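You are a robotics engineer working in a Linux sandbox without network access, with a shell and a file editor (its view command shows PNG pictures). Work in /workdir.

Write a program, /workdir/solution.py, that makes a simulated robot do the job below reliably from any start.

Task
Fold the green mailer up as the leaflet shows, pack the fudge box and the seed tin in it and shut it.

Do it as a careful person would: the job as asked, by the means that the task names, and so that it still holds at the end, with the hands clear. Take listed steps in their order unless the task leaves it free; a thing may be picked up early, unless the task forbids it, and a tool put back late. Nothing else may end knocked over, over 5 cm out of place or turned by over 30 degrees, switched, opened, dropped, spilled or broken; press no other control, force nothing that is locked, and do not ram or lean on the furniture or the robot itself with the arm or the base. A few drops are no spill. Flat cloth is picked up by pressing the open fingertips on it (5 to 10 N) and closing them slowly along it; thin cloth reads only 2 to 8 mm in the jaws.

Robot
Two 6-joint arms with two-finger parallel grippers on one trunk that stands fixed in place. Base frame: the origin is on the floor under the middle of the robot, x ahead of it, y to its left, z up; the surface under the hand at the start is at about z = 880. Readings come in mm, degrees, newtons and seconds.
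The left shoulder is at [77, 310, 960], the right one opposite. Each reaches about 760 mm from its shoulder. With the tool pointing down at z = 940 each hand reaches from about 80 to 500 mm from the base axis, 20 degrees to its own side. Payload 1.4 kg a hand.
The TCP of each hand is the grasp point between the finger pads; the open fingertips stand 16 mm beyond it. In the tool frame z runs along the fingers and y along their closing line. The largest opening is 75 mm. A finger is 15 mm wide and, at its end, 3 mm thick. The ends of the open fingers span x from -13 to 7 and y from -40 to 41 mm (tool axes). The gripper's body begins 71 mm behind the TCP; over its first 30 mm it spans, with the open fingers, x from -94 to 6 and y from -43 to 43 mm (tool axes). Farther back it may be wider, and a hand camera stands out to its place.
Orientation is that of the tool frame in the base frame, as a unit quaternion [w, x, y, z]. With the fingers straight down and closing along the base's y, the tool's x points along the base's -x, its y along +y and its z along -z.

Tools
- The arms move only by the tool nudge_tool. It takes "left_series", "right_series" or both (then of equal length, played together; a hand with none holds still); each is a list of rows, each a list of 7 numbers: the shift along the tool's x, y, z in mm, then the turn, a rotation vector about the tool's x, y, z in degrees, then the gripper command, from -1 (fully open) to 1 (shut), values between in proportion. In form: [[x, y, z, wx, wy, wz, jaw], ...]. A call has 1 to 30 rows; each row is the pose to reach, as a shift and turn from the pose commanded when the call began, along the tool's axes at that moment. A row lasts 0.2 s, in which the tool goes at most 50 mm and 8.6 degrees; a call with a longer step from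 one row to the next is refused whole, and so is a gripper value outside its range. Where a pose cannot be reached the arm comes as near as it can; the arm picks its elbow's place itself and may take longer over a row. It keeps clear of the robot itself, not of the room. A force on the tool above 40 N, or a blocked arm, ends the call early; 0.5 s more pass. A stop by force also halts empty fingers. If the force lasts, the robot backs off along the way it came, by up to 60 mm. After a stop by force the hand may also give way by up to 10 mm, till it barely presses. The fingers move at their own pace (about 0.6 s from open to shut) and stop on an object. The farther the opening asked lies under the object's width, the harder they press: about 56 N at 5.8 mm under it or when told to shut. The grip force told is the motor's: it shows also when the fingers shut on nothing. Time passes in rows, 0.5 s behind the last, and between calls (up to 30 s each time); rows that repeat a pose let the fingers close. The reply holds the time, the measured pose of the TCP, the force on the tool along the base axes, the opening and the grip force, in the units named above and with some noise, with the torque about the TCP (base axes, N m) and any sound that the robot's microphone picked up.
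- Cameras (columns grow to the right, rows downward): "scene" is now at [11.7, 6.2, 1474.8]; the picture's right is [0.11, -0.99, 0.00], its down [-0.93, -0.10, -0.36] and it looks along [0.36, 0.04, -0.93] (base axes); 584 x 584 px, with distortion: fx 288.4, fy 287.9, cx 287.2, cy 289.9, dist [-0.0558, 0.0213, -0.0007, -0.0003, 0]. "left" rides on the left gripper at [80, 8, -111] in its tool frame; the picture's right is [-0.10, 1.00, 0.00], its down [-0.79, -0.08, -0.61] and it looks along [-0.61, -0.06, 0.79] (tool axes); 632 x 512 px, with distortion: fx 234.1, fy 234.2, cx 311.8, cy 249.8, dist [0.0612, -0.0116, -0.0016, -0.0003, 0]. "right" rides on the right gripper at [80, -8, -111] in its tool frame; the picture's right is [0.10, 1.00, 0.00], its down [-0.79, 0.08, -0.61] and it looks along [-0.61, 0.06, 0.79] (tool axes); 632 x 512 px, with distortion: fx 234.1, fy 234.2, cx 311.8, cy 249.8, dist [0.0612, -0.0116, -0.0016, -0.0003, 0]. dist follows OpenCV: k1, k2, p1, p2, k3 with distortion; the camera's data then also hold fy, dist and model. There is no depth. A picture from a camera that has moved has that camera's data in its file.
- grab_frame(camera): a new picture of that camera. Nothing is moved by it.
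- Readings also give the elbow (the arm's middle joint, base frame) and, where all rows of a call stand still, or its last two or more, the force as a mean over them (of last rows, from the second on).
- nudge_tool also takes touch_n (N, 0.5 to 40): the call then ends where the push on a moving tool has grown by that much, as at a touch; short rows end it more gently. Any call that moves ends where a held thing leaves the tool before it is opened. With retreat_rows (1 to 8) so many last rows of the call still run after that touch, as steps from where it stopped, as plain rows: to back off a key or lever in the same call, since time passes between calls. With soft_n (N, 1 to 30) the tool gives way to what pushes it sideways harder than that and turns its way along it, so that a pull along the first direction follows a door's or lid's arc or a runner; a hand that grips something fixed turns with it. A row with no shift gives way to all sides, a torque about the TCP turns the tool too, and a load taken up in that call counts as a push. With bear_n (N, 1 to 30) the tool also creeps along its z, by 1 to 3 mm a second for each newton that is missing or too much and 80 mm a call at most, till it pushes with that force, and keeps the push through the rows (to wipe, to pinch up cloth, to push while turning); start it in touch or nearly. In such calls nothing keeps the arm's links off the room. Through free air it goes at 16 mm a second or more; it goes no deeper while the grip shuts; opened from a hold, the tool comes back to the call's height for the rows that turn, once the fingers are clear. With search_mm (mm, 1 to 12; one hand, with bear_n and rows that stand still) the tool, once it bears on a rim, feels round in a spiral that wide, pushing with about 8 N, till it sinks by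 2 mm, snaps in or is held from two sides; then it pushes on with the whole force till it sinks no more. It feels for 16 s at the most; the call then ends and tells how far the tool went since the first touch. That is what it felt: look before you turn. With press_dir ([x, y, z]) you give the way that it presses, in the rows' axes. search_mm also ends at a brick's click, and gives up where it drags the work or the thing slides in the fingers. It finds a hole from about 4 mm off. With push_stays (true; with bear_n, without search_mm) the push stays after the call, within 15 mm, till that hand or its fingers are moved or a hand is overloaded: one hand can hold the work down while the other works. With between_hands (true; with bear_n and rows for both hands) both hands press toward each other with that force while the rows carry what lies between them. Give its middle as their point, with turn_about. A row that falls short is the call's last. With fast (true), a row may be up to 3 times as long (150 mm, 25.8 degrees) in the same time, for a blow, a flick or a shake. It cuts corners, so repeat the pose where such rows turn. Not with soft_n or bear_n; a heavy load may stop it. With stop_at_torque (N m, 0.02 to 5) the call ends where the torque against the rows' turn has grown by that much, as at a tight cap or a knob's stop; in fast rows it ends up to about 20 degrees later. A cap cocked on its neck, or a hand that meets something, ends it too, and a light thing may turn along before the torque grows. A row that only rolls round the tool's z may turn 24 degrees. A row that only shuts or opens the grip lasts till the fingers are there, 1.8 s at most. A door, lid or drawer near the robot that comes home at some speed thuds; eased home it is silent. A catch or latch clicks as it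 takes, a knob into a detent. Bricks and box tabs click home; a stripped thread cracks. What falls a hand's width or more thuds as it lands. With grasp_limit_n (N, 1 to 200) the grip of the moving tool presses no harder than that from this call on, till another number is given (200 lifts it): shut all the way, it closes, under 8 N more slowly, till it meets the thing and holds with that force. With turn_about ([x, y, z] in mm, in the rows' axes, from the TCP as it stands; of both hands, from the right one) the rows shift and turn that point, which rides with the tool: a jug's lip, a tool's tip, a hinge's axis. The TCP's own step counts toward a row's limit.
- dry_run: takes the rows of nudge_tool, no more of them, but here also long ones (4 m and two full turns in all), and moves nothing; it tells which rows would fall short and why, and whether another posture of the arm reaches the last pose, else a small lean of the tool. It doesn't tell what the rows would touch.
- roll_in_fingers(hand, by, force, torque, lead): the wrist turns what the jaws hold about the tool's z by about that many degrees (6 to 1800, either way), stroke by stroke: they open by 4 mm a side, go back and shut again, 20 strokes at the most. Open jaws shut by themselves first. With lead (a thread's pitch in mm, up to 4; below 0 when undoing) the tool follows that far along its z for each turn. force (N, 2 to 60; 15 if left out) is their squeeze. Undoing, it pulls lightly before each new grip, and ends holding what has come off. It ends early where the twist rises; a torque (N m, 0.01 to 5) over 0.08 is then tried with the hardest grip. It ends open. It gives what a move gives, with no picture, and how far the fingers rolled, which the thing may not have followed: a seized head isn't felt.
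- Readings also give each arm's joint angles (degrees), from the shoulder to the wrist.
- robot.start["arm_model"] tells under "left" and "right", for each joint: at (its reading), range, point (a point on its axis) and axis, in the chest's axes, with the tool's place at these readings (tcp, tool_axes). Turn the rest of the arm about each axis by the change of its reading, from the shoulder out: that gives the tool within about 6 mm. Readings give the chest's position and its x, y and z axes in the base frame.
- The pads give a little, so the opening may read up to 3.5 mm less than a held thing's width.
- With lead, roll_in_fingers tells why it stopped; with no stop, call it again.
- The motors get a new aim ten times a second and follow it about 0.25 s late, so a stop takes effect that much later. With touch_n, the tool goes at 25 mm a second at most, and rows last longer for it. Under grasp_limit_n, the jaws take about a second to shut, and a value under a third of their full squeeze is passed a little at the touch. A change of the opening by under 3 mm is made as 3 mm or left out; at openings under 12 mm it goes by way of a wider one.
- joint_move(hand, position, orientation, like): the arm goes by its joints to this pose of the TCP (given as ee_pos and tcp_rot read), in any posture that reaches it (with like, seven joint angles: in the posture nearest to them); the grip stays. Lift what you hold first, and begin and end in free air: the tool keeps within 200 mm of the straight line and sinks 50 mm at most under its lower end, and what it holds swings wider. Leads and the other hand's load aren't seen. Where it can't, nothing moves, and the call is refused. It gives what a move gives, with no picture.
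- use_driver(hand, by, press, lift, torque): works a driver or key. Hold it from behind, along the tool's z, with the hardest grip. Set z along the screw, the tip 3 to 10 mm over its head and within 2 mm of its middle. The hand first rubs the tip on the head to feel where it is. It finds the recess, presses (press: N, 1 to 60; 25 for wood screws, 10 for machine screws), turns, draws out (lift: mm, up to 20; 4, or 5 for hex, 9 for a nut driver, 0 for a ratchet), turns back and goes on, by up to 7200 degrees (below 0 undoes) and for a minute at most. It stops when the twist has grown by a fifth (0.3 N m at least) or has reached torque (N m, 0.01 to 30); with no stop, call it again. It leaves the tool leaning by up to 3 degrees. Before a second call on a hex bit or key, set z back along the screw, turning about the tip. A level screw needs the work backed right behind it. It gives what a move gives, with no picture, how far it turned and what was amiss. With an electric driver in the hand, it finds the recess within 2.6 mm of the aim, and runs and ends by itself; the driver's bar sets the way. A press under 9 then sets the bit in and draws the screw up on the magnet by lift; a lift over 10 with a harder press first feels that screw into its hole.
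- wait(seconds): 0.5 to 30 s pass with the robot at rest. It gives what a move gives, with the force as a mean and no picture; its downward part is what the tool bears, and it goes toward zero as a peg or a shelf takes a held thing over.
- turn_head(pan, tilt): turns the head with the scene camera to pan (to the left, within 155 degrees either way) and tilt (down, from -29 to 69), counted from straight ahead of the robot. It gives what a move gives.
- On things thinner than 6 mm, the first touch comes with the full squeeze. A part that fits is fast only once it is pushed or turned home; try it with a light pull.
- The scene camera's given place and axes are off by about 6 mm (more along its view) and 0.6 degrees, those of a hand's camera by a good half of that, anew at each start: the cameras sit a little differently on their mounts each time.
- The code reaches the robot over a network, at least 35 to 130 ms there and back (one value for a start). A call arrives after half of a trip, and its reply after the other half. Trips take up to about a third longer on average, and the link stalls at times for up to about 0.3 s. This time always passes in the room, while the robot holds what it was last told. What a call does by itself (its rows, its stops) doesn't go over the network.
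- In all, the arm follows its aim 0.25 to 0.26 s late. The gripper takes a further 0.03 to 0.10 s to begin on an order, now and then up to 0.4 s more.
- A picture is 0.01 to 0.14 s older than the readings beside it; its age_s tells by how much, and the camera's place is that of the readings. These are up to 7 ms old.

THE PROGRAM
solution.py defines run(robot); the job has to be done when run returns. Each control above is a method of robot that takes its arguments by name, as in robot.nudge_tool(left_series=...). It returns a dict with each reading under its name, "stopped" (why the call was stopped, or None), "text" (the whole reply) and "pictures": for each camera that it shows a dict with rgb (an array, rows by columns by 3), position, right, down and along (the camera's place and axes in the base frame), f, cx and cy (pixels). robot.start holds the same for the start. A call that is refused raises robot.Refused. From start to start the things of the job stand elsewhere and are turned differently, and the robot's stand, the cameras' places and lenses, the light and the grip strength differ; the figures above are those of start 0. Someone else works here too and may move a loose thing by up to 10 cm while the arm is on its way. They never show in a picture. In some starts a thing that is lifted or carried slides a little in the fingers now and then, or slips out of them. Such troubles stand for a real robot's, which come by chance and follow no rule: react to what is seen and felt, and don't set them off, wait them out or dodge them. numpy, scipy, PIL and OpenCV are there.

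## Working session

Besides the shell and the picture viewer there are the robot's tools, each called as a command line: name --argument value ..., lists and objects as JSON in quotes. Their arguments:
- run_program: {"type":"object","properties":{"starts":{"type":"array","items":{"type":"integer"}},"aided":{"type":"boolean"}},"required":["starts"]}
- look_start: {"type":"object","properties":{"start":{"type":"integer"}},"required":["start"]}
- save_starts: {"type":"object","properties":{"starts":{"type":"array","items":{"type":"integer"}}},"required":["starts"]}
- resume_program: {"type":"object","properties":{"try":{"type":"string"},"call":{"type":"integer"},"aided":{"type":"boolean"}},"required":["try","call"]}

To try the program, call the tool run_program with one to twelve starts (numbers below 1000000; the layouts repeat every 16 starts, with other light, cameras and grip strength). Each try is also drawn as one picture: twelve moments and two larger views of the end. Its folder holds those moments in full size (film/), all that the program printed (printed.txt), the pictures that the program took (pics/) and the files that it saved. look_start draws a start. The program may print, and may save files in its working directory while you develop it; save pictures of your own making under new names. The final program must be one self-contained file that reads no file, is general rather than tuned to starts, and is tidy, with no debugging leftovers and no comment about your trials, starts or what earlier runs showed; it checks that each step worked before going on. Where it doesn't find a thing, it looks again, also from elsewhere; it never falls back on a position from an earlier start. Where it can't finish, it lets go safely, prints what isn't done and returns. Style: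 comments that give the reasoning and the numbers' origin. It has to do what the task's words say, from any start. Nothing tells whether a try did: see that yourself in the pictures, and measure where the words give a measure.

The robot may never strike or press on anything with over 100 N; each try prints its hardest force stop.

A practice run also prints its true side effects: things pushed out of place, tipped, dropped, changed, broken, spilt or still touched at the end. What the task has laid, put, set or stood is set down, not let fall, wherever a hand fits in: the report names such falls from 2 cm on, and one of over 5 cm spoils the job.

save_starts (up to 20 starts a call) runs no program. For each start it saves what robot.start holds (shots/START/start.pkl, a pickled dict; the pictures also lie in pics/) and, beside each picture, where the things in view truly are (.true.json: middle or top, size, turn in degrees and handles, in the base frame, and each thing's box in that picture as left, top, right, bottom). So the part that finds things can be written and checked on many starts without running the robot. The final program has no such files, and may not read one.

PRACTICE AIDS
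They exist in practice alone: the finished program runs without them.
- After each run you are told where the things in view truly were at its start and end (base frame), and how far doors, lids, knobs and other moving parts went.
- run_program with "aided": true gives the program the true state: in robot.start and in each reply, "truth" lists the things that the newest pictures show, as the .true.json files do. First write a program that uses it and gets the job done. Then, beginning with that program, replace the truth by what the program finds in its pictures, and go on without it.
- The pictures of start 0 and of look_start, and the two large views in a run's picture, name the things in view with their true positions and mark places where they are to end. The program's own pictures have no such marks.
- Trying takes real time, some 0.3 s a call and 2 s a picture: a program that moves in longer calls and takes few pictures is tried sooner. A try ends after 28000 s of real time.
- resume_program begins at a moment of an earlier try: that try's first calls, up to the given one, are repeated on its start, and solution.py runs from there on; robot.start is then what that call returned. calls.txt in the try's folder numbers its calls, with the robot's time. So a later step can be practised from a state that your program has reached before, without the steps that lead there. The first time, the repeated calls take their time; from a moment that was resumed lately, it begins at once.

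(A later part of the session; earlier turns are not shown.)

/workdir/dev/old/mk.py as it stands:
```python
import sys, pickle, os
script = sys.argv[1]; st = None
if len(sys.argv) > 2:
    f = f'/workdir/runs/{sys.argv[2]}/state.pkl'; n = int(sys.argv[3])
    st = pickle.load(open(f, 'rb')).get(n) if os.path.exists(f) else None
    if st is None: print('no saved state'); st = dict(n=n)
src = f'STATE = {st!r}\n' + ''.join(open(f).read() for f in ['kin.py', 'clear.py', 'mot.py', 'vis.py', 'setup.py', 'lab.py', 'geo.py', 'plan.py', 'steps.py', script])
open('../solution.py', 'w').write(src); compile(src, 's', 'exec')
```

```bash
cd /workdir; cat src/d_vision.py
```

```text
# ------------------------------------------------------------------------------------ vision

# (G - R) / (G + R + 20) is about 0.2 on the card, -0.14 on the wood and 0 on the grey robot,
# in light and in shade. An edge between card and wood is therefore never the robot's.
GREEN, WOOD = 0.08, -0.045


def camera_pose(picture):
    axes = np.array([picture['right'], picture['down'], picture['along']], float).T
    return pose(Rotation.from_matrix(axes).as_matrix(), picture['position'])


class View:
    """A picture and the pose of the camera that took it."""

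    def __init__(self, picture):
        self.rgb = picture['rgb'].astype(np.float32)
        self.pose = camera_pose(picture)
        self.focal = np.array([picture['f'], picture['fy']])
        self.centre = np.array([picture['cx'], picture['cy']])
        self.lens = picture['dist']
        red, green, blue = np.moveaxis(self.rgb, 2, 0)
        self.green = gaussian_filter((green - red) / (green + red + 20), 0.6)
        # The goods are told by comparing with the wood, which takes out light and colour cast. The
        # cream box has 2.4 times its blue (the board 1.2), the tin 1.4 to 3 times its yellowness.
        wood, yellow = self.green < WOOD, (green - blue) / (green + blue + 20)
        self.goods = {'fudge box': blue > 1.6 * np.median(blue[wood]),
                      'seed tin': (yellow > 1.3 * np.median(yellow[wood])) & (self.green < 0.03)}
        self.wood = wood & ~np.any(list(self.goods.values()), axis=0)
        self.votes = (self.green > GREEN).astype(np.float32) - (self.green < WOOD)
        # Without the pixels next to an edge, a fit that is a hair off costs nothing.
        self.sure = np.trunc(cv2.blur(self.votes, (3, 3)) * 1.01)

    def project(self, points, camera=None):
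        c = apply(inv(self.pose if camera is None else camera), points)
        depth = np.maximum(c[..., 2], 20)
        x, y = c[..., 0] / depth, c[..., 1] / depth
        k1, k2, p1, p2, k3 = self.lens
        r2 = np.minimum(x * x + y * y, 4)  # the polynomial folds back outside the picture
        radial = 1 + r2 * (k1 + r2 * (k2 + r2 * k3))
        return self.centre + self.focal * np.stack(
            [x * radial + 2 * p1 * x * y + p2 * (r2 + 2 * x * x),
             y * radial + p1 * (r2 + 2 * y * y) + 2 * p2 * x * y], -1)

    def from_above(self, image, centre, cell, count):
        """An image of this view as it falls on the level plane through centre (rows along y)."""
        steps = np.arange(-count, count + 1) * cell
        x, y = np.meshgrid(steps, steps)
        pixels = self.project(centre + np.stack([x, y, 0 * x], -1)).astype(np.float32)
        return cv2.remap(image, pixels[..., 0], pixels[..., 1], cv2.INTER_LINEAR)

    def mask(self, box):
        mask = np.zeros(self.green.shape, np.uint8)
        for frame, panel in zip(box.frames(), PANELS.values()):
            rim = self.project(apply(frame, panel.rim))
            cv2.fillPoly(mask, [np.round(rim * 8).astype(np.int32)], 1, shift=3)
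        return mask

    def agreement(self, box):
        """Green pixels less wood pixels inside the box's outline, as square mm at its distance."""
        scale = np.linalg.norm(box.pose[:3, 3] - self.pose[:3, 3]) / self.focal[0]
        return float(self.sure[self.mask(box) > 0].sum()) * scale**2

    def outline(self, box, reach):
        """Match the box's outline with steps from green to wood within reach pixels of it.
        Returns, for each match, its panel, its point on it, the pixel and the normal there."""
        rows = []
        for k, (frame, panel) in enumerate(zip(box.frames(), PANELS.values())):
            # Cut edges are brown, so the green ends at the rim of the face that the camera sees.
            facing = np.sign(apply(inv(frame), self.pose[:3, 3])[2] - CARD / 2)
            rim = panel.rim + facing * CARD / 2 * Z
            pixel = self.project(apply(frame, rim))
            along = self.project(apply(frame, rim + panel.along)) - pixel
            normal = facing * along[:, ::-1] * [-1, 1]
            normal /= np.linalg.norm(normal, axis=1, keepdims=True) + 1e-9
            ahead = apply(inv(self.pose) @ frame, rim)[:, 2] > 40
            rows.append(np.column_stack([np.full(len(rim), k), rim, pixel, normal])[ahead])
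        rows = np.vstack(rows)

        def scan(image, rows, steps, **options):
            at = rows[:, None, 4:6] + rows[:, None, 6:] * steps[:, None]
            return map_coordinates(image, [at[..., 1], at[..., 0]], **options)

        covered = scan(self.mask(box), rows, np.array([-3, 2.5, 4.5]), order=0, cval=2)
        rows = rows[(covered == [1, 0, 0]).all(1)]
        steps = np.arange(-reach - 3, reach + 3.1, 0.5)
        g = scan(self.green, rows, steps, order=1)
        is_edge = (g[:, :-12] > GREEN) & (np.minimum(g[:, 12:], g[:, 9:-3]) < WOOD)
        drop, steps = (g[:, 4:-8] - g[:, 8:-4]) * is_edge, steps[6:-6]
        best = (drop * (1 - 0.3 * np.abs(steps) / reach)).argmax(1)
        # The middle of the drop, to a fraction of a pixel.
        weight = np.maximum(drop - drop[np.arange(len(rows)), best, None] / 2, 0)
        weight *= np.abs(steps - steps[best, None]) < 2
        found = (drop.max(1) > 0.05) & (best > 0) & (best < len(steps) - 1)
        rows, weight = rows[found], weight[found]
        pixel = rows[:, 4:6] + rows[:, 6:] * (weight @ steps / weight.sum(1))[:, None]
        return rows[:, 0].astype(int), rows[:, 1:4], pixel, rows[:, 6:]


def search(view, votes, start, faces, half, angles, cell):
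    """Slide a thing from the pose start by up to half mm and turn it by each angle, for the best
    match of its faces with the votes (1 on it, -1 beside it). Returns score and pose."""
    eye, centre = view.pose[:3, 3], start[:3, 3]
    size, extra = int(1.2 * np.abs(np.vstack(faces)).max() / cell) + 8, int(half / cell)
    seen = view.from_above(votes, centre, cell, size + extra)
    best = (-1, start)
    for angle in angles:
        trial = start @ level(0, 0, 0, angle)
        shape = np.zeros((2 * size + 1,) * 2, np.uint8)
        for face in faces:
            rays = apply(trial, face) - eye
            cast = eye + rays * (centre[2] - eye[2]) / rays[:, 2:] - centre
            cv2.fillPoly(shape, [np.round((cast[:, :2] / cell + size) * 8).astype(np.int32)], 1,
                         shift=3)
        template = 2 * shape.astype(np.float32) - cv2.dilate(shape, np.ones((11, 11)))
        scores = cv2.matchTemplate(seen, template, cv2.TM_CCORR) / np.abs(template).sum()
        _, score, _, (i, j) = cv2.minMaxLoc(scores)
        if score > best[0]:
            best = (score, shift([(i - extra) * cell, (j - extra) * cell, 0]) @ trial)
    return best


def search_box(view, box, half, angles, cell=5):
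    faces = [apply(folded(name, box.folds), panel.corners) for name, panel in PANELS.items()]
    score, found = search(view, view.votes, box.pose, faces, half, angles, cell)
    return score, Box(found, box.folds)


def fit_box(views, box, slide, bends, slack, reaches=(12, 8, 5, 3, 3)):
    """Fit the box's outline to the views. slide (mm, mm, degrees), bends (degrees, by crease) and
    slack (mm, degrees) say how far box, creases and cameras may be from where they are thought
    to be. The views' poses are corrected in place. Returns the box, the number of matches and the
    covariance of the last camera's pose."""
    names = list(bends)
    spread = np.concatenate([slide, list(bends.values()), np.tile(np.repeat(slack, 3), len(views))])
    cameras = [view.pose for view in views]
    x = np.zeros(len(spread))

    def unpack(x):
        p = x * spread
        folds = {name: box.folds.get(name, 0) + d for name, d in zip(names, p[3:])}
        nudges = p[3 + len(names):].reshape(-1, 6)
        return box.slid(*p[:3]).bent(folds), [C @ from_six(d) for C, d in zip(cameras, nudges)]

    def misses(x):
        trial, poses = unpack(x)
        frames = np.array(trial.frames())
        out = []
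        for view, camera, (panel, point, pixel, normal) in zip(views, poses, matches):
            points = np.einsum('nij,nj->ni', frames[panel, :3, :3], point) + frames[panel, :3, 3]
            out.append(((view.project(points, camera) - pixel) * normal).sum(1))
        return np.concatenate(out)

    fitted = box
    for reach in reaches:
        matches = [view.outline(fitted, reach) for view in views]
        miss = misses(x)
        slopes = np.column_stack([(misses(x + 1e-3 * e) - miss) / 1e-3 for e in np.eye(len(x))])
        step = np.zeros(len(x))
        for _ in range(6):
            # Neighbouring matches err together, so each counts as good to 1.5 pixels only.
            weight = 1 / (1 + ((miss + slopes @ step) / (reach / 4))**2) / 1.5**2
            information = (slopes.T * weight) @ slopes + np.eye(len(x))
            step = -np.linalg.solve(information, (slopes.T * weight) @ miss + x)
        x += step
        fitted, poses = unpack(x)
        for view, camera in zip(views, poses):
            view.pose = camera
    covariance = np.linalg.inv(information) * np.outer(spread, spread)
    return fitted, int((np.abs(misses(x)) < 1.5).sum()), covariance[-6:, -6:]


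def track(views, box, guesses):
    """The box as the views (the scene's first) show it now. guesses are sets of fold angles that
    it may have come to, the likeliest first. Each is fitted, and the best fit counts."""
    spans = {name: [folds.get(name, 0) for folds in guesses] for name in PANELS}
    spans = {name: (min(span), max(span)) for name, span in spans.items() if np.ptp(span) > 0}
    bends = {name: 8 if name in spans else 2.5 for name in PANELS}
    cameras = [view.pose for view in views]

    def fit(trial):
        for view, camera in zip(views, cameras):
            view.pose = camera
        if trial.folds.get('base', 0) < 3:
            return fit_box(views, trial.bent({'base': 0}), (8, 8, 3), {**bends, 'base': 0}, (1, 0.15))[0]
        return fit_box(views, trial, (8, 8, 3), bends, (1, 0.15))[0]

    def score(trial, guess):
        # Where the pictures are silent, 3 square mm a degree decide for the guess.
        return (sum(view.agreement(trial) for view in views)
                - 3 * sum(abs(trial.folds.get(name, 0) - guess.get(name, 0)) for name in spans))

    fits = []
    for guess in guesses:
        trial = Box(box.pose, guess)
        # It normally moves by a few mm, but someone may have pushed it by up to 100 mm.
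        here = search_box(views[0], trial, 5, [0])[0]
        elsewhere, found = search_box(views[0], trial, 120, np.arange(-24, 25, 4))
        trial = fit(found if elsewhere > here + 0.06 else trial)
        if spans:
            for name, (low, high) in spans.items():
                angles = [trial.folds[name], *np.arange(low - 6, high + 19, 4)]
                trial = max((trial.bent({name: angle}) for angle in angles),
                            key=lambda trial: score(trial, guess))
            trial = fit(trial)
        fits.append((score(trial, guess) - 400 * len(fits), trial))
    return max(fits, key=lambda fit: fit[0])[1]


GOODS = {'fudge box': np.array([105, 50, 20]), 'seed tin': np.array([80, 52, 19])}
BOARD = 9  # height of the board that the goods lie on
SQUARE = np.array([(1, 1), (-1, 1), (-1, -1), (1, -1)])


def find_good(view, name, near, half):
    """The pose of a good's middle, at the height of the pose near and within half mm of it."""
    own = view.goods[name].astype(np.uint8)
    # The print on the lids is some 4 mm wide; fill it in.
    blot = int(6 * view.focal[0] / np.linalg.norm(near[:3, 3] - view.pose[:3, 3])) // 2 * 2 + 3
    votes = 2 * cv2.morphologyEx(own, cv2.MORPH_CLOSE, np.ones((blot, blot))).astype(np.float32) - 1
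    faces = [np.insert(SQUARE, axis, end, axis=1) * GOODS[name] / 2
             for axis in range(3) for end in (-1, 1)]
    rough = search(view, votes, near, faces, half, np.arange(-90, 90, 10), 4)[1]
    score, found = search(view, votes, rough, faces, 9, np.arange(-9, 10, 1.5), 1.5)
    return found if score > 0.5 else None


class Table:
    """Where the table top is bare or lies under the mailer, as the scene camera shows it."""

    CELL, COUNT = 4, 180

    def __init__(self, view, box):
        self.centre = box.pose[:3, 3]
        bare = view.from_above(view.wood | view.mask(box), self.centre, self.CELL, self.COUNT)
        # Knots in the wood and blurred edges are narrower than any thing.
        bare = cv2.morphologyEx(bare, cv2.MORPH_CLOSE, np.ones((5, 5)))
        # The robot's shoulder plate hides what is nearer than x = 225. Nothing stands there.
        bare[:, :self.COUNT + int((225 - self.centre[0]) / self.CELL)] = 1
        self.map = cv2.distanceTransform(bare, cv2.DIST_L2, 5) * self.CELL

    def room(self, points):
        """The least distance from these points to another thing or to the table's edge."""
        cells = (points - self.centre)[:, 1::-1] / self.CELL + self.COUNT
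        return map_coordinates(self.map, cells.T, order=1).min()


FINGERTIPS = np.array([[5.9, -39.4, 15], [5.9, 39.4, 15]])  # the open tips as the camera sees them


def find_fingertips(views, mount):
    """Pixels of the two tips: what stays grey in all views while the table behind it changes."""
    colour = np.mean([np.abs(view.rgb[..., 1] - view.rgb[..., 0]) for view in views], 0)
    tips = []
    for guess in views[0].project(FINGERTIPS, mount):
        left, top = np.round(guess).astype(int) - 16
        patch = cv2.resize(colour[top:top + 33, left:left + 33], None, fx=4, fy=4)
        grey = patch < np.percentile(patch, [5, 70]).mean()
        labels = cv2.connectedComponents(grey.astype(np.uint8))[1]
        ys, xs = np.nonzero(labels == np.bincount(labels[grey]).argmax())
        tips.append([left + (xs[ys < ys.min() + 8].mean() + 0.5) / 4 - 0.5,
                     top + ys.min() / 4 - 0.5])
    return np.array(tips)


def calibrate(shots, box):
    """Find each arm's errors from its camera's views of the flat blank and of its own fingertips.
    shots maps an arm to its views. Returns the blank as both arms together place it."""
    sightings, tips = [], {}
    for arm, views in shots.items():
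        tips[arm] = find_fingertips(views, arm.mount)
        for view in views:
            read = view.pose
            found = search_box(view, box, 70, np.arange(-8, 9, 2), cell=4)[1]
            view.pose = box.pose @ inv(found.pose) @ read
            _, count, covariance = fit_box([view], box, (0, 0, 0), {}, (15, 4), (14, 8, 4, 3, 3))
            if count > 90:
                # No arm model is better than about 0.5 mm and 0.1 degrees.
                covariance += np.diag(np.repeat([0.5, 0.1], 3)**2)
                weight = np.linalg.cholesky(np.linalg.inv(covariance)).T
                sightings.append((arm, read, inv(view.pose) @ box.pose, weight))
        if sum(sighting[0] is arm for sighting in sightings) < 2:
            raise Trouble(f'the {arm.name} camera does not see the blank well enough')

    def misses(x):
        out = [x]
        for arm, errors in zip(shots, x[4:].reshape(-1, 15)):
            arm.errors = errors * arm.SPREAD
            seen = shots[arm][0].project(FINGERTIPS, arm.mount @ from_six(arm.errors[9:]))
            out.append((seen - tips[arm]).ravel() / 0.5)
        for arm, read, blank_in_camera, weight in sightings:
            out.append(weight @ to_six(blank_in_camera @ inv(blank(x)) @ arm.true_camera(read)))
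        return np.concatenate(out)

    def blank(x):
        return box.pose @ level(*x[:4] * [30, 30, 30, 5])

    x = least_squares(misses, np.zeros(4 + 15 * len(shots)), loss='soft_l1', f_scale=2).x
    misses(x)  # leaves the best errors in the arms
    return Box(blank(x), {})
```

```bash
cd /workdir; cat src/e_motion.py; cat dev/wrap.py; cat dev/mk.py; cat dev/lg dev/sm
```

```text
# ------------------------------------------------------------------------------------ motion

def plan_route(arm, first, last, room):
    """Rows of joint angles from first to last that keep the hand's balls 28 mm from everything,
    or less near the two ends. room gives each ball's clearance for rows of angles."""
    lever = np.array([7, 7, 6, 5, 3.5, 2.5])  # mm that a degree of each joint moves the hand
    at_first, at_last = room(np.array([first, last]))

    def trace(via, step):
        corners = np.vstack([first, via, last])
        way = np.cumsum(np.r_[0, np.linalg.norm(np.diff(corners, axis=0) * lever, axis=1) + 1e-6])
        along = np.linspace(0, way[-1], int(way[-1] / step) + 3)
        return np.column_stack([np.interp(along, way, q) for q in corners.T]), along

    def judge(via):
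        angles, along = trace(via, 22)
        gain = 0.2 * along[:, None]
        wanted = np.minimum(28, np.minimum(at_first + gain, at_last + gain[::-1]))
        short = np.maximum(wanted - room(angles), 0).max(1)
        return along[-1] + 2 * (short**2).sum(), short.max(), via

    # Three corners are shaken at random: now as detours of the tool, now as small changes.
    rng = np.random.default_rng(0)
    ends = arm.chain([first, last])[0]
    cost, short, via = judge(first + np.outer([.2, .5, .8], last - first))
    for k in range(1200):
        if short < 4 and (k == 0 or k > 330):
            break
        if k % 400 < 120:
            shares = np.sort(rng.choice([0, .25, .5, .75, 1], 3))
            detours = rng.uniform([-130, -60, 0], [40, 60, 150]) * rng.random((3, 1))
            trial = [arm.solve(shift(d) @ between(*ends, s))[0] for s, d in zip(shares, detours)]
        else:
            corners = np.vstack([first, via, last])
            straighter = ((corners[:-2] + corners[2:]) / 2 - via) * rng.random(6)
            shake = rng.normal(size=6) * rng.choice([12, 35, 90]) / lever
            trial = via + (shake if k % 2 else straighter) * rng.choice([0, .5, 1], size=(3, 1))
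        cost, short, via = min((cost, short, via), judge(np.clip(trial, arm.LOW + 4, arm.HIGH - 4)),
                               key=lambda verdict: verdict[0])
    if short > 18:
        raise Trouble(f'there is no free way for the {arm.name} hand')
    return trace(via, 4)[0]


class Body:
    """The robot: moves its two arms round the mailer and takes its pictures."""

    def __init__(self, robot):
        self.robot, self.reply = robot, robot.start
        self.left, self.right = self.arms = [Arm(name, robot.start) for name in ('left', 'right')]
        self.scene_error = np.eye(4)
        # Until it is found, only the height counts: that of an ordinary table.
        self.box = Box(level(400, 150, 740, -90), {})

    def other(self, arm):
        return self.right if arm is self.left else self.left

    def width(self, arm):
        return self.reply[arm.name + '_width']

    def lag(self, arm):
        """How far the fingertips stand off their aim; in free air the height is good to 1 mm."""
        return apply(arm.true_pose(arm.read(self.reply)), TIP * Z) - apply(arm.aim.pose, TIP * Z)

    def picture(self, camera):
        return View(self.robot.grab_frame(camera=camera)['pictures'][camera])

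    def view(self, arm=None):
        """A picture of an arm's camera or of the scene camera, from where that truly is."""
        view = self.picture(arm.name if arm else 'scene')
        view.pose = arm.true_camera(view.pose) if arm else view.pose @ self.scene_error
        return view

    def ease(self, stance):
        """The least room that the aims of a stance (by arm) leave: degrees to a joint's limit, or
        mm to the robot itself, or from the table to all of the hand behind the fingers."""
        rooms, balls = [], {arm: (np.zeros((1, 3)), 0) for arm in self.arms}
        for arm, aim in stance.items():
            angles, margin = arm.angles_for(aim)
            (centres,), radii = arm.balls(angles, aim.gap)
            balls[arm] = centres, radii
            rooms += [margin - 5, (centres[:, 2] - radii)[8:].min() - self.box.pose[2, 3]]
        return min(rooms + [self_clearance(*balls[arm], balls[self.other(arm)]).min()
                            for arm in stance])

    def choose(self, options, stances, least=-5, ample=10):
        """The first option whose stances leave ample room, or else the one that leaves most. The
        room may be a little below 0, because the balls are about 5 mm bigger than the hand."""
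        best, most = None, least
        for option in options:
            room = np.inf
            for stance in stances(option):
                room = min(room, self.ease(stance))
                if room <= most:
                    break
            else:
                best, most = option, room
                if most > ample:
                    break
        if best is None:
            raise Trouble('it is out of reach')
        return best

    def play(self, rows, **options):
        """Send rows of aims (by arm); the shorter series holds its last aim."""
        count = max(map(len, rows.values()))
        rows = {arm: aims + aims[-1:] * (count - len(aims)) for arm, aims in rows.items()}
        commands = {arm: [arm.command_for(aim) for aim in aims] for arm, aims in rows.items()}
        for first in range(0, count, 30):
            part = range(first, min(first + 30, count))
            self.reply = self.robot.nudge_tool(**options, **{
                arm.name + '_series': [[*to_six(inv(arm.command) @ commands[arm][k]).tolist(),
                                        float(1 - 2 * rows[arm][k].gap / OPEN)] for k in part]
                for arm in rows})
            for arm in rows:
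                arm.aim, arm.command = rows[arm][part[-1]], commands[arm][part[-1]]
            if self.reply['stopped'] or 'out of reach' in self.reply['text']:
                # The robot now counts its rows from where the hands have got to.
                for arm in rows:
                    arm.command, arm.adrift = arm.read(self.reply), True
                    arm.aim = Aim(arm.true_pose(arm.command), arm.aim.gap)
                # Jaws that slide along a panel look to the robot as if they had lost it.
                slid = re.search(r'row (\d+) .*held thing left', self.reply['text'])
                if not slid:
                    raise Trouble(self.reply['stopped'] or 'a hand fell short of its aim')
                done = first + int(slid[1]) - 1
                return self.move({arm: aims[done:] for arm, aims in rows.items()}, **options)

    def move(self, ways, step=20, swing=7, hold=0, **options):
        """Take each arm straight through its aims, by at most step mm and swing degrees in a row
        (0.2 s), and stay for hold rows. An aim's opening is asked for all the way to it."""
        rows = {arm: [] for arm in ways}
        for arm, aims in ways.items():
            for last, aim in zip([arm.aim] + aims, aims):
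                span = apart(arm.command_for(last), arm.command_for(aim))
                count = int((span / [step, swing]).max()) + 1
                rows[arm] += [Aim(between(last.pose, aim.pose, share), aim.gap,
                                  last.force + share * (aim.force - last.force))
                              for share in np.arange(1, count + 1) / count]
        count = max(map(len, rows.values())) + hold
        self.play({arm: aims + aims[-1:] * (count - len(aims)) for arm, aims in rows.items()},
                  **options)

    def travel(self, arm, goal, load=()):
        """Take a hand through free air to a goal. load: balls that cover what it carries."""
        cloud = cKDTree(self.box.cloud()[::3])
        other = self.other(arm)
        (others,), other_radii = other.balls(other.solve(other.aim.pose)[0], other.aim.gap)
        gap = max(self.width(arm), goal.gap)

        def room(angles):
            centres, radii = arm.balls(angles, gap, load)
            # Besides the mailer: the goods on the table (30 mm high), and the room to the right
            # of the table and behind the work, where the counter and the leaflet stand.
            to_things = np.min([cloud.query(centres, distance_upper_bound=90)[0],
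                                centres[..., 2] - self.box.pose[2, 3] - 30,
                                to_block(centres, [-999, -999, 0], [999, -470, 960]),
                                to_block(centres, [680, -999, 0], [999, 999, 1000])], axis=0)
            to_self = self_clearance(centres, radii, (others[::2], other_radii[::2]))
            return np.minimum(to_things - radii, to_self + 13)

        arm.command_for(goal)  # raises if it is out of reach
        poses = arm.chain(plan_route(arm, arm.solve(arm.aim.pose)[0], arm.solve(goal.pose)[0],
                                     room))[0]
        # Fast rows of up to 70 mm and 17 degrees, with a soft start and end.
        way = np.cumsum([0] + [(apart(*pair) / [70, 17]).max() for pair in zip(poses, poses[1:])])
        time = np.linspace(0, 1, int(way[-1] * 1.25) + 3)[1:-1]
        stations = way[-1] * (0.55 * time + 0.45 * (1 - np.cos(np.pi * time)) / 2)
        rows = [Aim(poses[k], goal.gap) for k in np.searchsorted(way, stations)]
        self.play({arm: rows + [goal] * 2}, fast=True)
        if arm.adrift:
            # Only this call takes a pose outright, so it brings the two commands together again.
            x, y, z, w = Rotation.from_matrix(arm.command[:3, :3]).as_quat().tolist()
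            self.reply = self.robot.joint_move(
                hand=arm.name, position=arm.command[:3, 3].tolist(), orientation=[w, x, y, z],
                like=self.reply[arm.name + '_joint angles'])
            arm.adrift = False

    def release(self, arm, gap=38):
        """Stop pressing, open the jaws and draw the hand back along its fingers."""
        loose = Aim(arm.aim.pose, max(gap, arm.aim.gap))
        back, up = self.choose([(60, 5), (45, 25), (20, 50), (0, 5)],
                               lambda way: [{arm: loose.withdrawn(*way)}])
        self.move({arm: [loose] * 3 + [loose.withdrawn(back, up)]}, step=25, grasp_limit_n=200)



# ======================================================================== development wrapper
import builtins, pickle, sys, time, zlib, base64, traceback
np.set_printoptions(precision=1, suppress=True, linewidth=250)
NAMES = {'front wall': 'front', 'back wall': 'back', 'lid': 'lid', 'tuck flap': 'flap'}
for _w in ('left', 'right'):
    NAMES.update({f'{_w} {k}': f'{_w} {k}' for k in ('front ear', 'back ear', 'outer wall', 'wall top', 'inner wall')}); NAMES[f'{_w} lid wing'] = f'{_w} wing'
SHORT = {n: 'TILT' if n == 'base' else ''.join(w[0] for w in n.split()).upper() if ' ' in n else n[:2].upper() for n in PANELS}
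def log(*a):
    with open('log.txt', 'a') as f: builtins.print(*a, file=f)
def print(*a): log('!!', *a); builtins.print(*a)
FINE = 1.5
def ints(v): return '[' + ' '.join(f'{x:.1f}' if FINE < 1 else str(int(round(x))) for x in v) + ']'

class Spy:
    def __init__(s, robot):
        s.robot, s.start, s.Refused, s.n, s.p = robot, robot.start, robot.Refused, 0, None
        s.ang, s.shown, s.things, s.t, s.pending = {}, {}, {}, robot.start['t'], None; s.note(robot.start)
    def note(s, r):
        s.t = r.get('t', s.t); s.fresh = set()
        for t in r.get('truth', []):
            s.things[t['name']] = t
            if 'now' in t and t['name'][13:] in NAMES: s.ang[NAMES[t['name'][13:]]] = t['now']; s.fresh.add(NAMES[t['name'][13:]])
    def flush(s):
        if not s.pending: return
        (n, where, r, hands), s.pending = s.pending, None; p = s.p; Mi = inv(p.box.pose); out = f'[{n} {r["t"]:.0f}] {where}'
        for arm in p.arms:
            if arm.name in hands:
                at = apply(Mi @ arm.true_pose(arm.read(r)), TIP * Z)
                out += f" {arm.name[0]}{ints(at)} d{ints(apply(Mi @ arm.aim.pose, TIP * Z) - at)} F{ints(Mi[:3, :3] @ r[arm.name + '_force'])} w{r[arm.name + '_width']:.1f}"
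        m = s.things.get('green mailer')
        if m:
            ms = f" M{ints(m['centre'])}{m['yaw']:.0f}".replace('.0', '') + (f"/{m['tilt']}" if m.get('tilt') else '')
            if ms != s.__dict__.get('ms'): out += ms; s.ms = ms
        for k, a in s.ang.items():
            if abs(a - s.shown.get(k, 0)) > FINE: out += f' {SHORT[k]}={a:.{int(FINE < 1)}f}'; s.shown[k] = a
        log(out)
        extra = [l for l in r['text'].split('\n') if not l.startswith(('t:', 'stops so far', 'left_', 'right_', 'chest', 'head', 'truth')) and 'joints allow' not in l]
        if extra: log('   >>', ' | '.join(extra)[:330])
    def __getattr__(s, name):
        def call(**k):
            s.flush(); f = sys._getframe(1); chain = []
            while f and f.f_code.co_name != 'run':
                if f.f_code.co_name not in ('play', 'move', 'step', '<lambda>', 'call'): chain.append(f'{f.f_code.co_name}:{f.f_lineno}' if not chain else f.f_code.co_name)
                f = f.f_back
            try: r = getattr(s.robot, name)(**k)
            except s.Refused as e: log('   REFUSED', name, chain, e); raise
            finally: s.n += 1
            s.note(r)
            if name != 'grab_frame': s.pending = (s.n, '<'.join(chain[:2]), r, [h for h in ('left', 'right') if h + '_series' in k or k.get('hand') == h])
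            return r
        return call

GOES = 3
class Dev(Packer):
    def step(s, what, action, done):
        n = [0]
        def counted():
            n[0] += 1
            if n[0] > GOES: raise RuntimeError('no more goes')
            action()
        super().step(what, counted, done)
    def picture(s, camera):
        v = super().picture(camera); v.tag = (s.robot.n, camera); return v
    def view(s, arm=None):
        v = super().view(arm); s.taken.append((v.tag, v.pose.copy())); return v
    def look(s):
        s.taken = []; before, seen = s.box, s.seen; t0 = time.time(); super().look(); r = s.robot; m = r.things.get('green mailer')
        where = sys._getframe(1).f_code.co_name; out = f'   look {r.n} {where} moved{to_six(inv(before.pose) @ s.box.pose)[[0, 1, 5]]}'
        if m: out += f" err{to_six(inv(level(*m['centre'][:2], 740, m['yaw'])) @ s.box.pose)[[0, 1, 5]]}"
        for k in PANELS:
            if before.folds.get(k, 0) != seen.get(k, 0) or (m and abs(s.fold(k) - r.ang.get(k, 0)) > 5): out += f' {SHORT[k]}={s.fold(k):.0f}/{r.ang.get(k, 0):.0f}'
        log(out + f' {time.time() - t0:.0f}s')
        s.looks.append(dict(n=r.n, where=where, views=s.taken, pose=before.pose, folds=before.folds, seen=seen, truth=dict(r.ang), M=m, out=tuple(s.box), things={k: r.things.get(k) for k in GOODS}))
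        pickle.dump(s.looks, open('looks.pkl', 'wb'))
    def save(s, k):
        d = dict(k=k, n=s.robot.n, arms=[dict(errors=a.errors, command=a.command, mount=a.mount, aim=tuple(a.aim), adrift=a.adrift) for a in s.arms], box=tuple(s.box), ang=dict(s.robot.ang),
                 rest={n: v for n, v in s.__dict__.items() if n not in ('robot', 'reply', 'left', 'right', 'arms', 'box', 'table', 'looks', 'states', 'taken')}, table=(s.table.centre, np.clip(s.table.map, 0, 60).astype(np.uint8)), t=s.robot.t)
        s.states[k] = d; pickle.dump(s.states, open('state.pkl', 'wb'))
    def load(s, d):
        for a, e in zip(s.arms, d['arms']): a.__dict__.update(e); a.aim = Aim(*e['aim'])
        s.box = Box(*d['box']); s.__dict__.update(d['rest']); s.table = Table.__new__(Table); s.table.centre, s.table.map = d['table'][0], d['table'][1].astype(np.float32)
        s.robot.n = d['n']; s.robot.ang = {**d['ang'], **s.robot.ang}; s.robot.shown = dict(s.robot.ang)

def run(robot):
    spy = Spy(robot); first = 0
    if STATES:
        states = pickle.loads(zlib.decompress(base64.b64decode(STATES)))
        d = min(states, key=lambda d: np.abs(d['arms'][0]['command'][:3, 3] - robot.start['left_ee_pos']).sum() + abs(d['t'] - robot.start['t']) * 10)
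        spy.start = dict(robot.start, pictures={h: dict(right=U, down=V, along=Z, position=Z) for h in ('left', 'right')})
    p = spy.p = Dev(spy); p.looks, p.states, p.taken = [], {}, []
    try:
        if STATES: p.load(d); first = d['k']
        else:
            p.get_ready(); spy.flush(); m = spy.things.get('green mailer')
            log('CAL', *[a.errors.round(1).tolist() for a in p.arms], m and to_six(inv(level(*m['centre'][:2], 740, m['yaw'])) @ p.box.pose))
        if 'experiment' in globals(): experiment(p); spy.flush(); return
        for k, step in enumerate(p.steps()):
            if first <= k <= LAST:
                spy.flush(); log(f'== {k} {step[0]} from call {spy.n} t={spy.t:.0f}'); p.save(k); p.step(*step)
        spy.flush(); log(f'== {LAST + 1} end from call {spy.n} t={spy.t:.0f}'); p.save(LAST + 1)
    except Exception as e:
        spy.flush(); log('FAILED', traceback.format_exc().splitlines()[-1], [f'{f.name}:{f.lineno}' for f in traceback.extract_tb(e.__traceback__)][1:])
"""mk.py final | mk.py LAST [try:step ...]"""
import sys, glob, pickle, zlib, base64
src = ''.join(open(f).read() + '\n' for f in sorted(glob.glob('/workdir/src/[a-z]_*.py')))
import re
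src = re.sub(r'\n{4,}', '\n\n\n', src).rstrip() + '\n'
if sys.argv[1] != 'final':
    states = []
    extra = ''.join(open(a).read() for a in sys.argv[2:] if a.endswith('.py'))
    for a in [a for a in sys.argv[2:] if not a.endswith('.py')]:
        t, k = a.split(':'); d = pickle.load(open(f'/workdir/runs/{t}/state.pkl', 'rb'))[int(k)]; states.append(d); print(t, 'call', d['n'])
    blob = base64.b64encode(zlib.compress(pickle.dumps(states))).decode() if states else ''
    src += open('/workdir/dev/wrap.py').read() + f'\nLAST = {int(sys.argv[1])}\nSTATES = {blob!r}\n' + extra
compile(src, 's', 'exec'); open('/workdir/solution.py', 'w').write(src)
#!/bin/bash
d=${1:-$(ls -d /workdir/runs/* | tail -1)}; echo $d; cut -c1-${2:-230} $d/log.txt
#!/bin/bash
# summary of the logs of a run number
for d in /workdir/runs/$1_*; do echo "#### $(basename $d)"; grep -E '^==|^!!|>>|FAILED|REFUSED|look [0-9]+ step' $d/log.txt | grep -v 'heard: click' | sed -E 's/ from call / @/; s/look [0-9]+ step //; s/ [0-9]+s$//; s/; the commanded pose is now the measured one//; s/ (L|R)(F|B)E=8[0-9]\/(89|90)//g' | cut -c1-${2:-170}; done
```

```bash
cd /workdir; for s in 14 3; do dev/lg runs/062_start$s 200 | grep -v 'travel:' | sed -n '1,75p' | awk '/^== 1/{exit} {print}'; done
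```

```text
runs/062_start14
CAL [0.3, -0.0, 0.5, 3.4, -0.3, -0.4, 0.7, 0.1, -0.2, -0.7, -4.1, 1.5, -0.3, 0.1, -0.0] [0.6, 0.2, 0.2, 1.2, 1.7, -2.4, -0.6, -0.0, 0.2, -4.9, 0.7, 5.9, -0.4, -0.2, -0.1] [-1.2 -0.4  0.1  0.   0.  -0.
== 0 raise the front wall from call 28 t=39
   look 33 approach moved[ 0.5  0.1 -0.1] err[-0.6 -0.3 -0.7] 5s
[34 53] raise_front:1143<counted l[-7 84 1] d[7 2 6] F[-1 -1 24] w0.0 M[367 2 742]-93
[35 54] feel_table:989<raise_front r[39 -101 12] d[-1 0 0] F[1 0 3] w75.0
[36 54] feel_table:989<raise_front r[39 -101 10] d[-1 0 1] F[0 0 1] w75.0
[37 55] feel_table:989<raise_front r[39 -102 8] d[-1 0 1] F[1 -1 2] w75.0
[38 56] feel_table:989<raise_front r[39 -102 6] d[-1 0 1] F[2 -1 4] w75.0
[39 57] feel_table:989<raise_front r[39 -101 4] d[-1 0 1] F[1 -1 2] w75.0
[40 58] feel_table:989<raise_front r[39 -102 3] d[-1 0 0] F[0 0 2] w75.0
[41 58] feel_table:989<raise_front r[37 -100 2] d[1 -2 -1] F[1 -1 6] w75.0 M[367 2 741]-93
[42 59] feel_table:989<raise_front r[35 -99 1] d[3 -2 -3] F[2 0 4] w75.0
[43 60] raise_front:1146<counted r[35 -96 2] d[3 7 -1] F[3 -6 6] w75.0
[44 62] raise_front:1148<counted l[-7 80 0] d[7 6 7] F[-2 3 24] w0.0 r[33 -94 1] d[5 0 -4] F[10 -10 21] w75.0
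!! raise the front wall: the finger has slipped off the edge
[45 66] raise_front:1151<counted r[35 -25 121] d[3 -37 -12] F[-1 0 -3] w75.0 M[367 1 742]-93
[46 68] release:841 l[-39 103 54] d[0 1 0] F[1 1 -1] w38.1
[47 70] release:841 r[80 -65 153] d[0 0 3] F[-1 0 -1] w75.0
   look 52 step moved[-0.7 -1.3  0.1] err[-2.3 -1.6 -0.6] TILT=0/0 FR=-1/-0 BA=0/0 LFE=-1/-0 RFE=-1/-0 5s
   look 57 approach moved[ 0.7  1.3 -0. ] err[-1.6 -0.3 -0.6] 5s
[58 81] raise_front:1143<counted l[-8 82 1] d[8 4 6] F[-2 -1 24] w0.0
[59 82] feel_table:989<raise_front r[37 -102 14] d[1 0 -1] F[0 1 3] w75.0
[60 83] feel_table:989<raise_front r[38 -101 12] d[0 0 -1] F[0 0 2] w75.0
[61 84] feel_table:989<raise_front r[38 -101 9] d[0 -1 0] F[-1 0 3] w75.0
[62 85] feel_table:989<raise_front r[37 -102 7] d[1 1 0] F[1 0 2] w75.0
[63 85] feel_table:989<raise_front r[38 -102 4] d[0 0 0] F[0 0 2] w75.0
[64 86] feel_table:989<raise_front r[38 -102 2] d[0 1 1] F[0 -1 5] w74.9 M[367 1 741]-93
[65 87] feel_table:989<raise_front r[36 -101 2] d[2 -1 -1] F[2 -2 4] w75.0 M[367 1 742]-93
!! raise the front wall: the right hand does not meet the table
[66 88] feel_table:989<raise_front r[34 -99 1] d[4 -3 -2] F[1 -1 6] w75.0 M[367 1 741]-93
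[67 90] release:841 l[-38 101 52] d[-1 3 2] F[0 -1 -2] w38.1 M[368 1 742]-93
[68 91] release:841 r[36 -103 4] d[2 1 0] F[-1 2 -5] w75.0 M[368 1 741]-93
   look 73 step moved[-0.7 -0.9 -0. ] err[-2.3 -2.2 -0.6] TILT=0/0 FR=-1/0 BA=-0/-0 LFE=-1/0 RFE=-0/0 7s
FAILED RuntimeError: no more goes ['step:1666', 'step:904', 'counted:1664']
runs/062_start3
CAL [0.1, 0.1, 1.0, 4.3, -0.7, -0.3, -0.4, 1.1, 0.3, 1.4, -0.7, -3.6, -0.1, 0.2, 0.1] [-0.2, 0.3, -0.4, -2.4, -0.6, 0.2, 0.4, -1.1, -0.3, 0.7, -0.7, 0.8, -0.4, -0.2, -0.2] [ 1.2  0.8 -0.5  0.   0.   0
== 0 raise the front wall from call 28 t=36
   look 33 approach moved[-0.3  0.1 -0. ] err[0.9 1.  0.2] 5s
[34 48] raise_front:1143<counted l[-7 82 2] d[7 4 4] F[-3 -1 29] w0.0 M[331 84 742]-59
[35 49] feel_table:989<raise_front r[38 -101 14] d[0 -1 -1] F[0 1 2] w75.0
[36 50] feel_table:989<raise_front r[38 -101 12] d[0 -1 -1] F[0 1 1] w75.0
[37 51] feel_table:989<raise_front r[38 -102 9] d[0 0 -1] F[1 -2 3] w75.0
[38 52] feel_table:989<raise_front r[38 -101 8] d[0 0 -1] F[0 0 2] w75.0
[39 52] feel_table:989<raise_front r[38 -101 7] d[0 0 -3] F[1 -2 6] w75.0
[40 53] feel_table:989<raise_front r[38 -102 6] d[0 0 -4] F[3 -1 11] w75.0
[41 54] raise_front:1146<counted r[38 -94 6] d[0 4 0] F[1 -4 2] w75.0
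[42 56] raise_front:1148<counted l[-7 79 2] d[7 7 4] F[-3 3 27] w0.0 r[39 -91 7] d[-1 -3 -5] F[0 -8 5] w75.0
!! raise the front wall: the finger has slipped off the edge
[43 60] raise_front:1151<counted r[38 -25 125] d[0 -37 -11] F[-1 -2 -1] w75.0
[44 62] release:841 l[-34 101 55] d[0 2 1] F[0 0 -3] w38.1 M[338 81 742]-59
[45 64] release:841 r[78 -64 162] d[-1 0 2] F[0 0 -2] w75.0
   look 50 step moved[ 5.6  5.1 -0. ] err[0.3 1.7 0.2] TILT=0/0 FR=-1/-0 BA=1/0 LFE=0/1 RFE=0/0 5s
   look 55 approach moved[ 0.3 -0.2 -0.1] err[0.6 1.5 0.1] 4s
[56 75] raise_front:1143<counted l[-7 83 2] d[7 3 4] F[-3 -1 29] w0.0
[57 76] feel_table:989<raise_front r[37 -101 15] d[1 0 -2] F[0 -1 2] w75.0
[58 77] feel_table:989<raise_front r[38 -102 12] d[0 0 -1] F[0 -1 2] w75.0
[59 78] feel_table:989<raise_front r[38 -102 10] d[0 0 -1] F[0 0 2] w75.0
[60 78] feel_table:989<raise_front r[38 -101 8] d[0 0 -1] F[1 -1 2] w75.0
[61 79] feel_table:989<raise_front r[38 -102 7] d[1 0 -2] F[1 0 4] w75.0
[62 80] feel_table:989<raise_front r[37 -102 6] d[1 0 -4] F[3 -4 10] w75.0
[63 81] raise_front:1146<counted r[38 -94 7] d[0 5 0] F[1 -2 2] w75.0
[64 83] raise_front:1148<counted l[-7 80 2] d[7 6 4] F[-4 5 27] w0.0 r[38 -91 7] d[0 -3 -5] F[1 -8 4] w75.0
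[65 87] raise_front:1151<counted r[39 -59 118] d[0 -3 -4] F[0 -8 0] w75.0 M[347 86 777]-59/32 LOW=3 BA=32 FR=6 ROW=3
[66 90] raise_front:1154<counted r[38 -93 10] d[0 3 -1] F[0 -5 3] w75.0 M[339 81 746]-59/4 LOW=1 BA=4 FR=2 ROW=1
[67 91] raise_front:1156<counted r[38 -89 12] d[0 -5 -3] F[0 -9 -1] w75.0
[68 93] raise_front:1157<counted l[-14 62 7] d[6 3 3] F[-4 2 25] w45.1 M[340 81 746]-59/4
!! raise the front wall: stopped in row 3 (left hand): the force on the tool passed its limit at 46 N (the readings are from after the stop); the commanded pose is now the measured one
[69 94] raise_front:1158<counted l[-7 62 8] d[0 0 0] F[-6 1 15] w45.6 M[342 79 741]-58 BA=7 FR=-0
   >> stopped in row 3 (left hand): the force on the tool passed its limit at 46 N (the readings are from after the stop); the commanded pose is now the measured one
[70 96] release:841 l[-50 65 52] d[6 5 8] F[2 0 -2] w45.6 M[341 79 742]-58
[71 98] release:841 r[78 -127 55] d[-1 31 5] F[1 1 -2] w75.0 M[338 77 746]-58/4
   look 77 step moved[ 2.8 -3.4  0.6] err[ 0.   0.2 -0.3] TILT=0/0 FR=4/-0 BA=6/7 LFE=2/1 RFE=2/0 5s
FAILED RuntimeError: no more goes ['step:1666', 'step:904', 'counted:1664']
```

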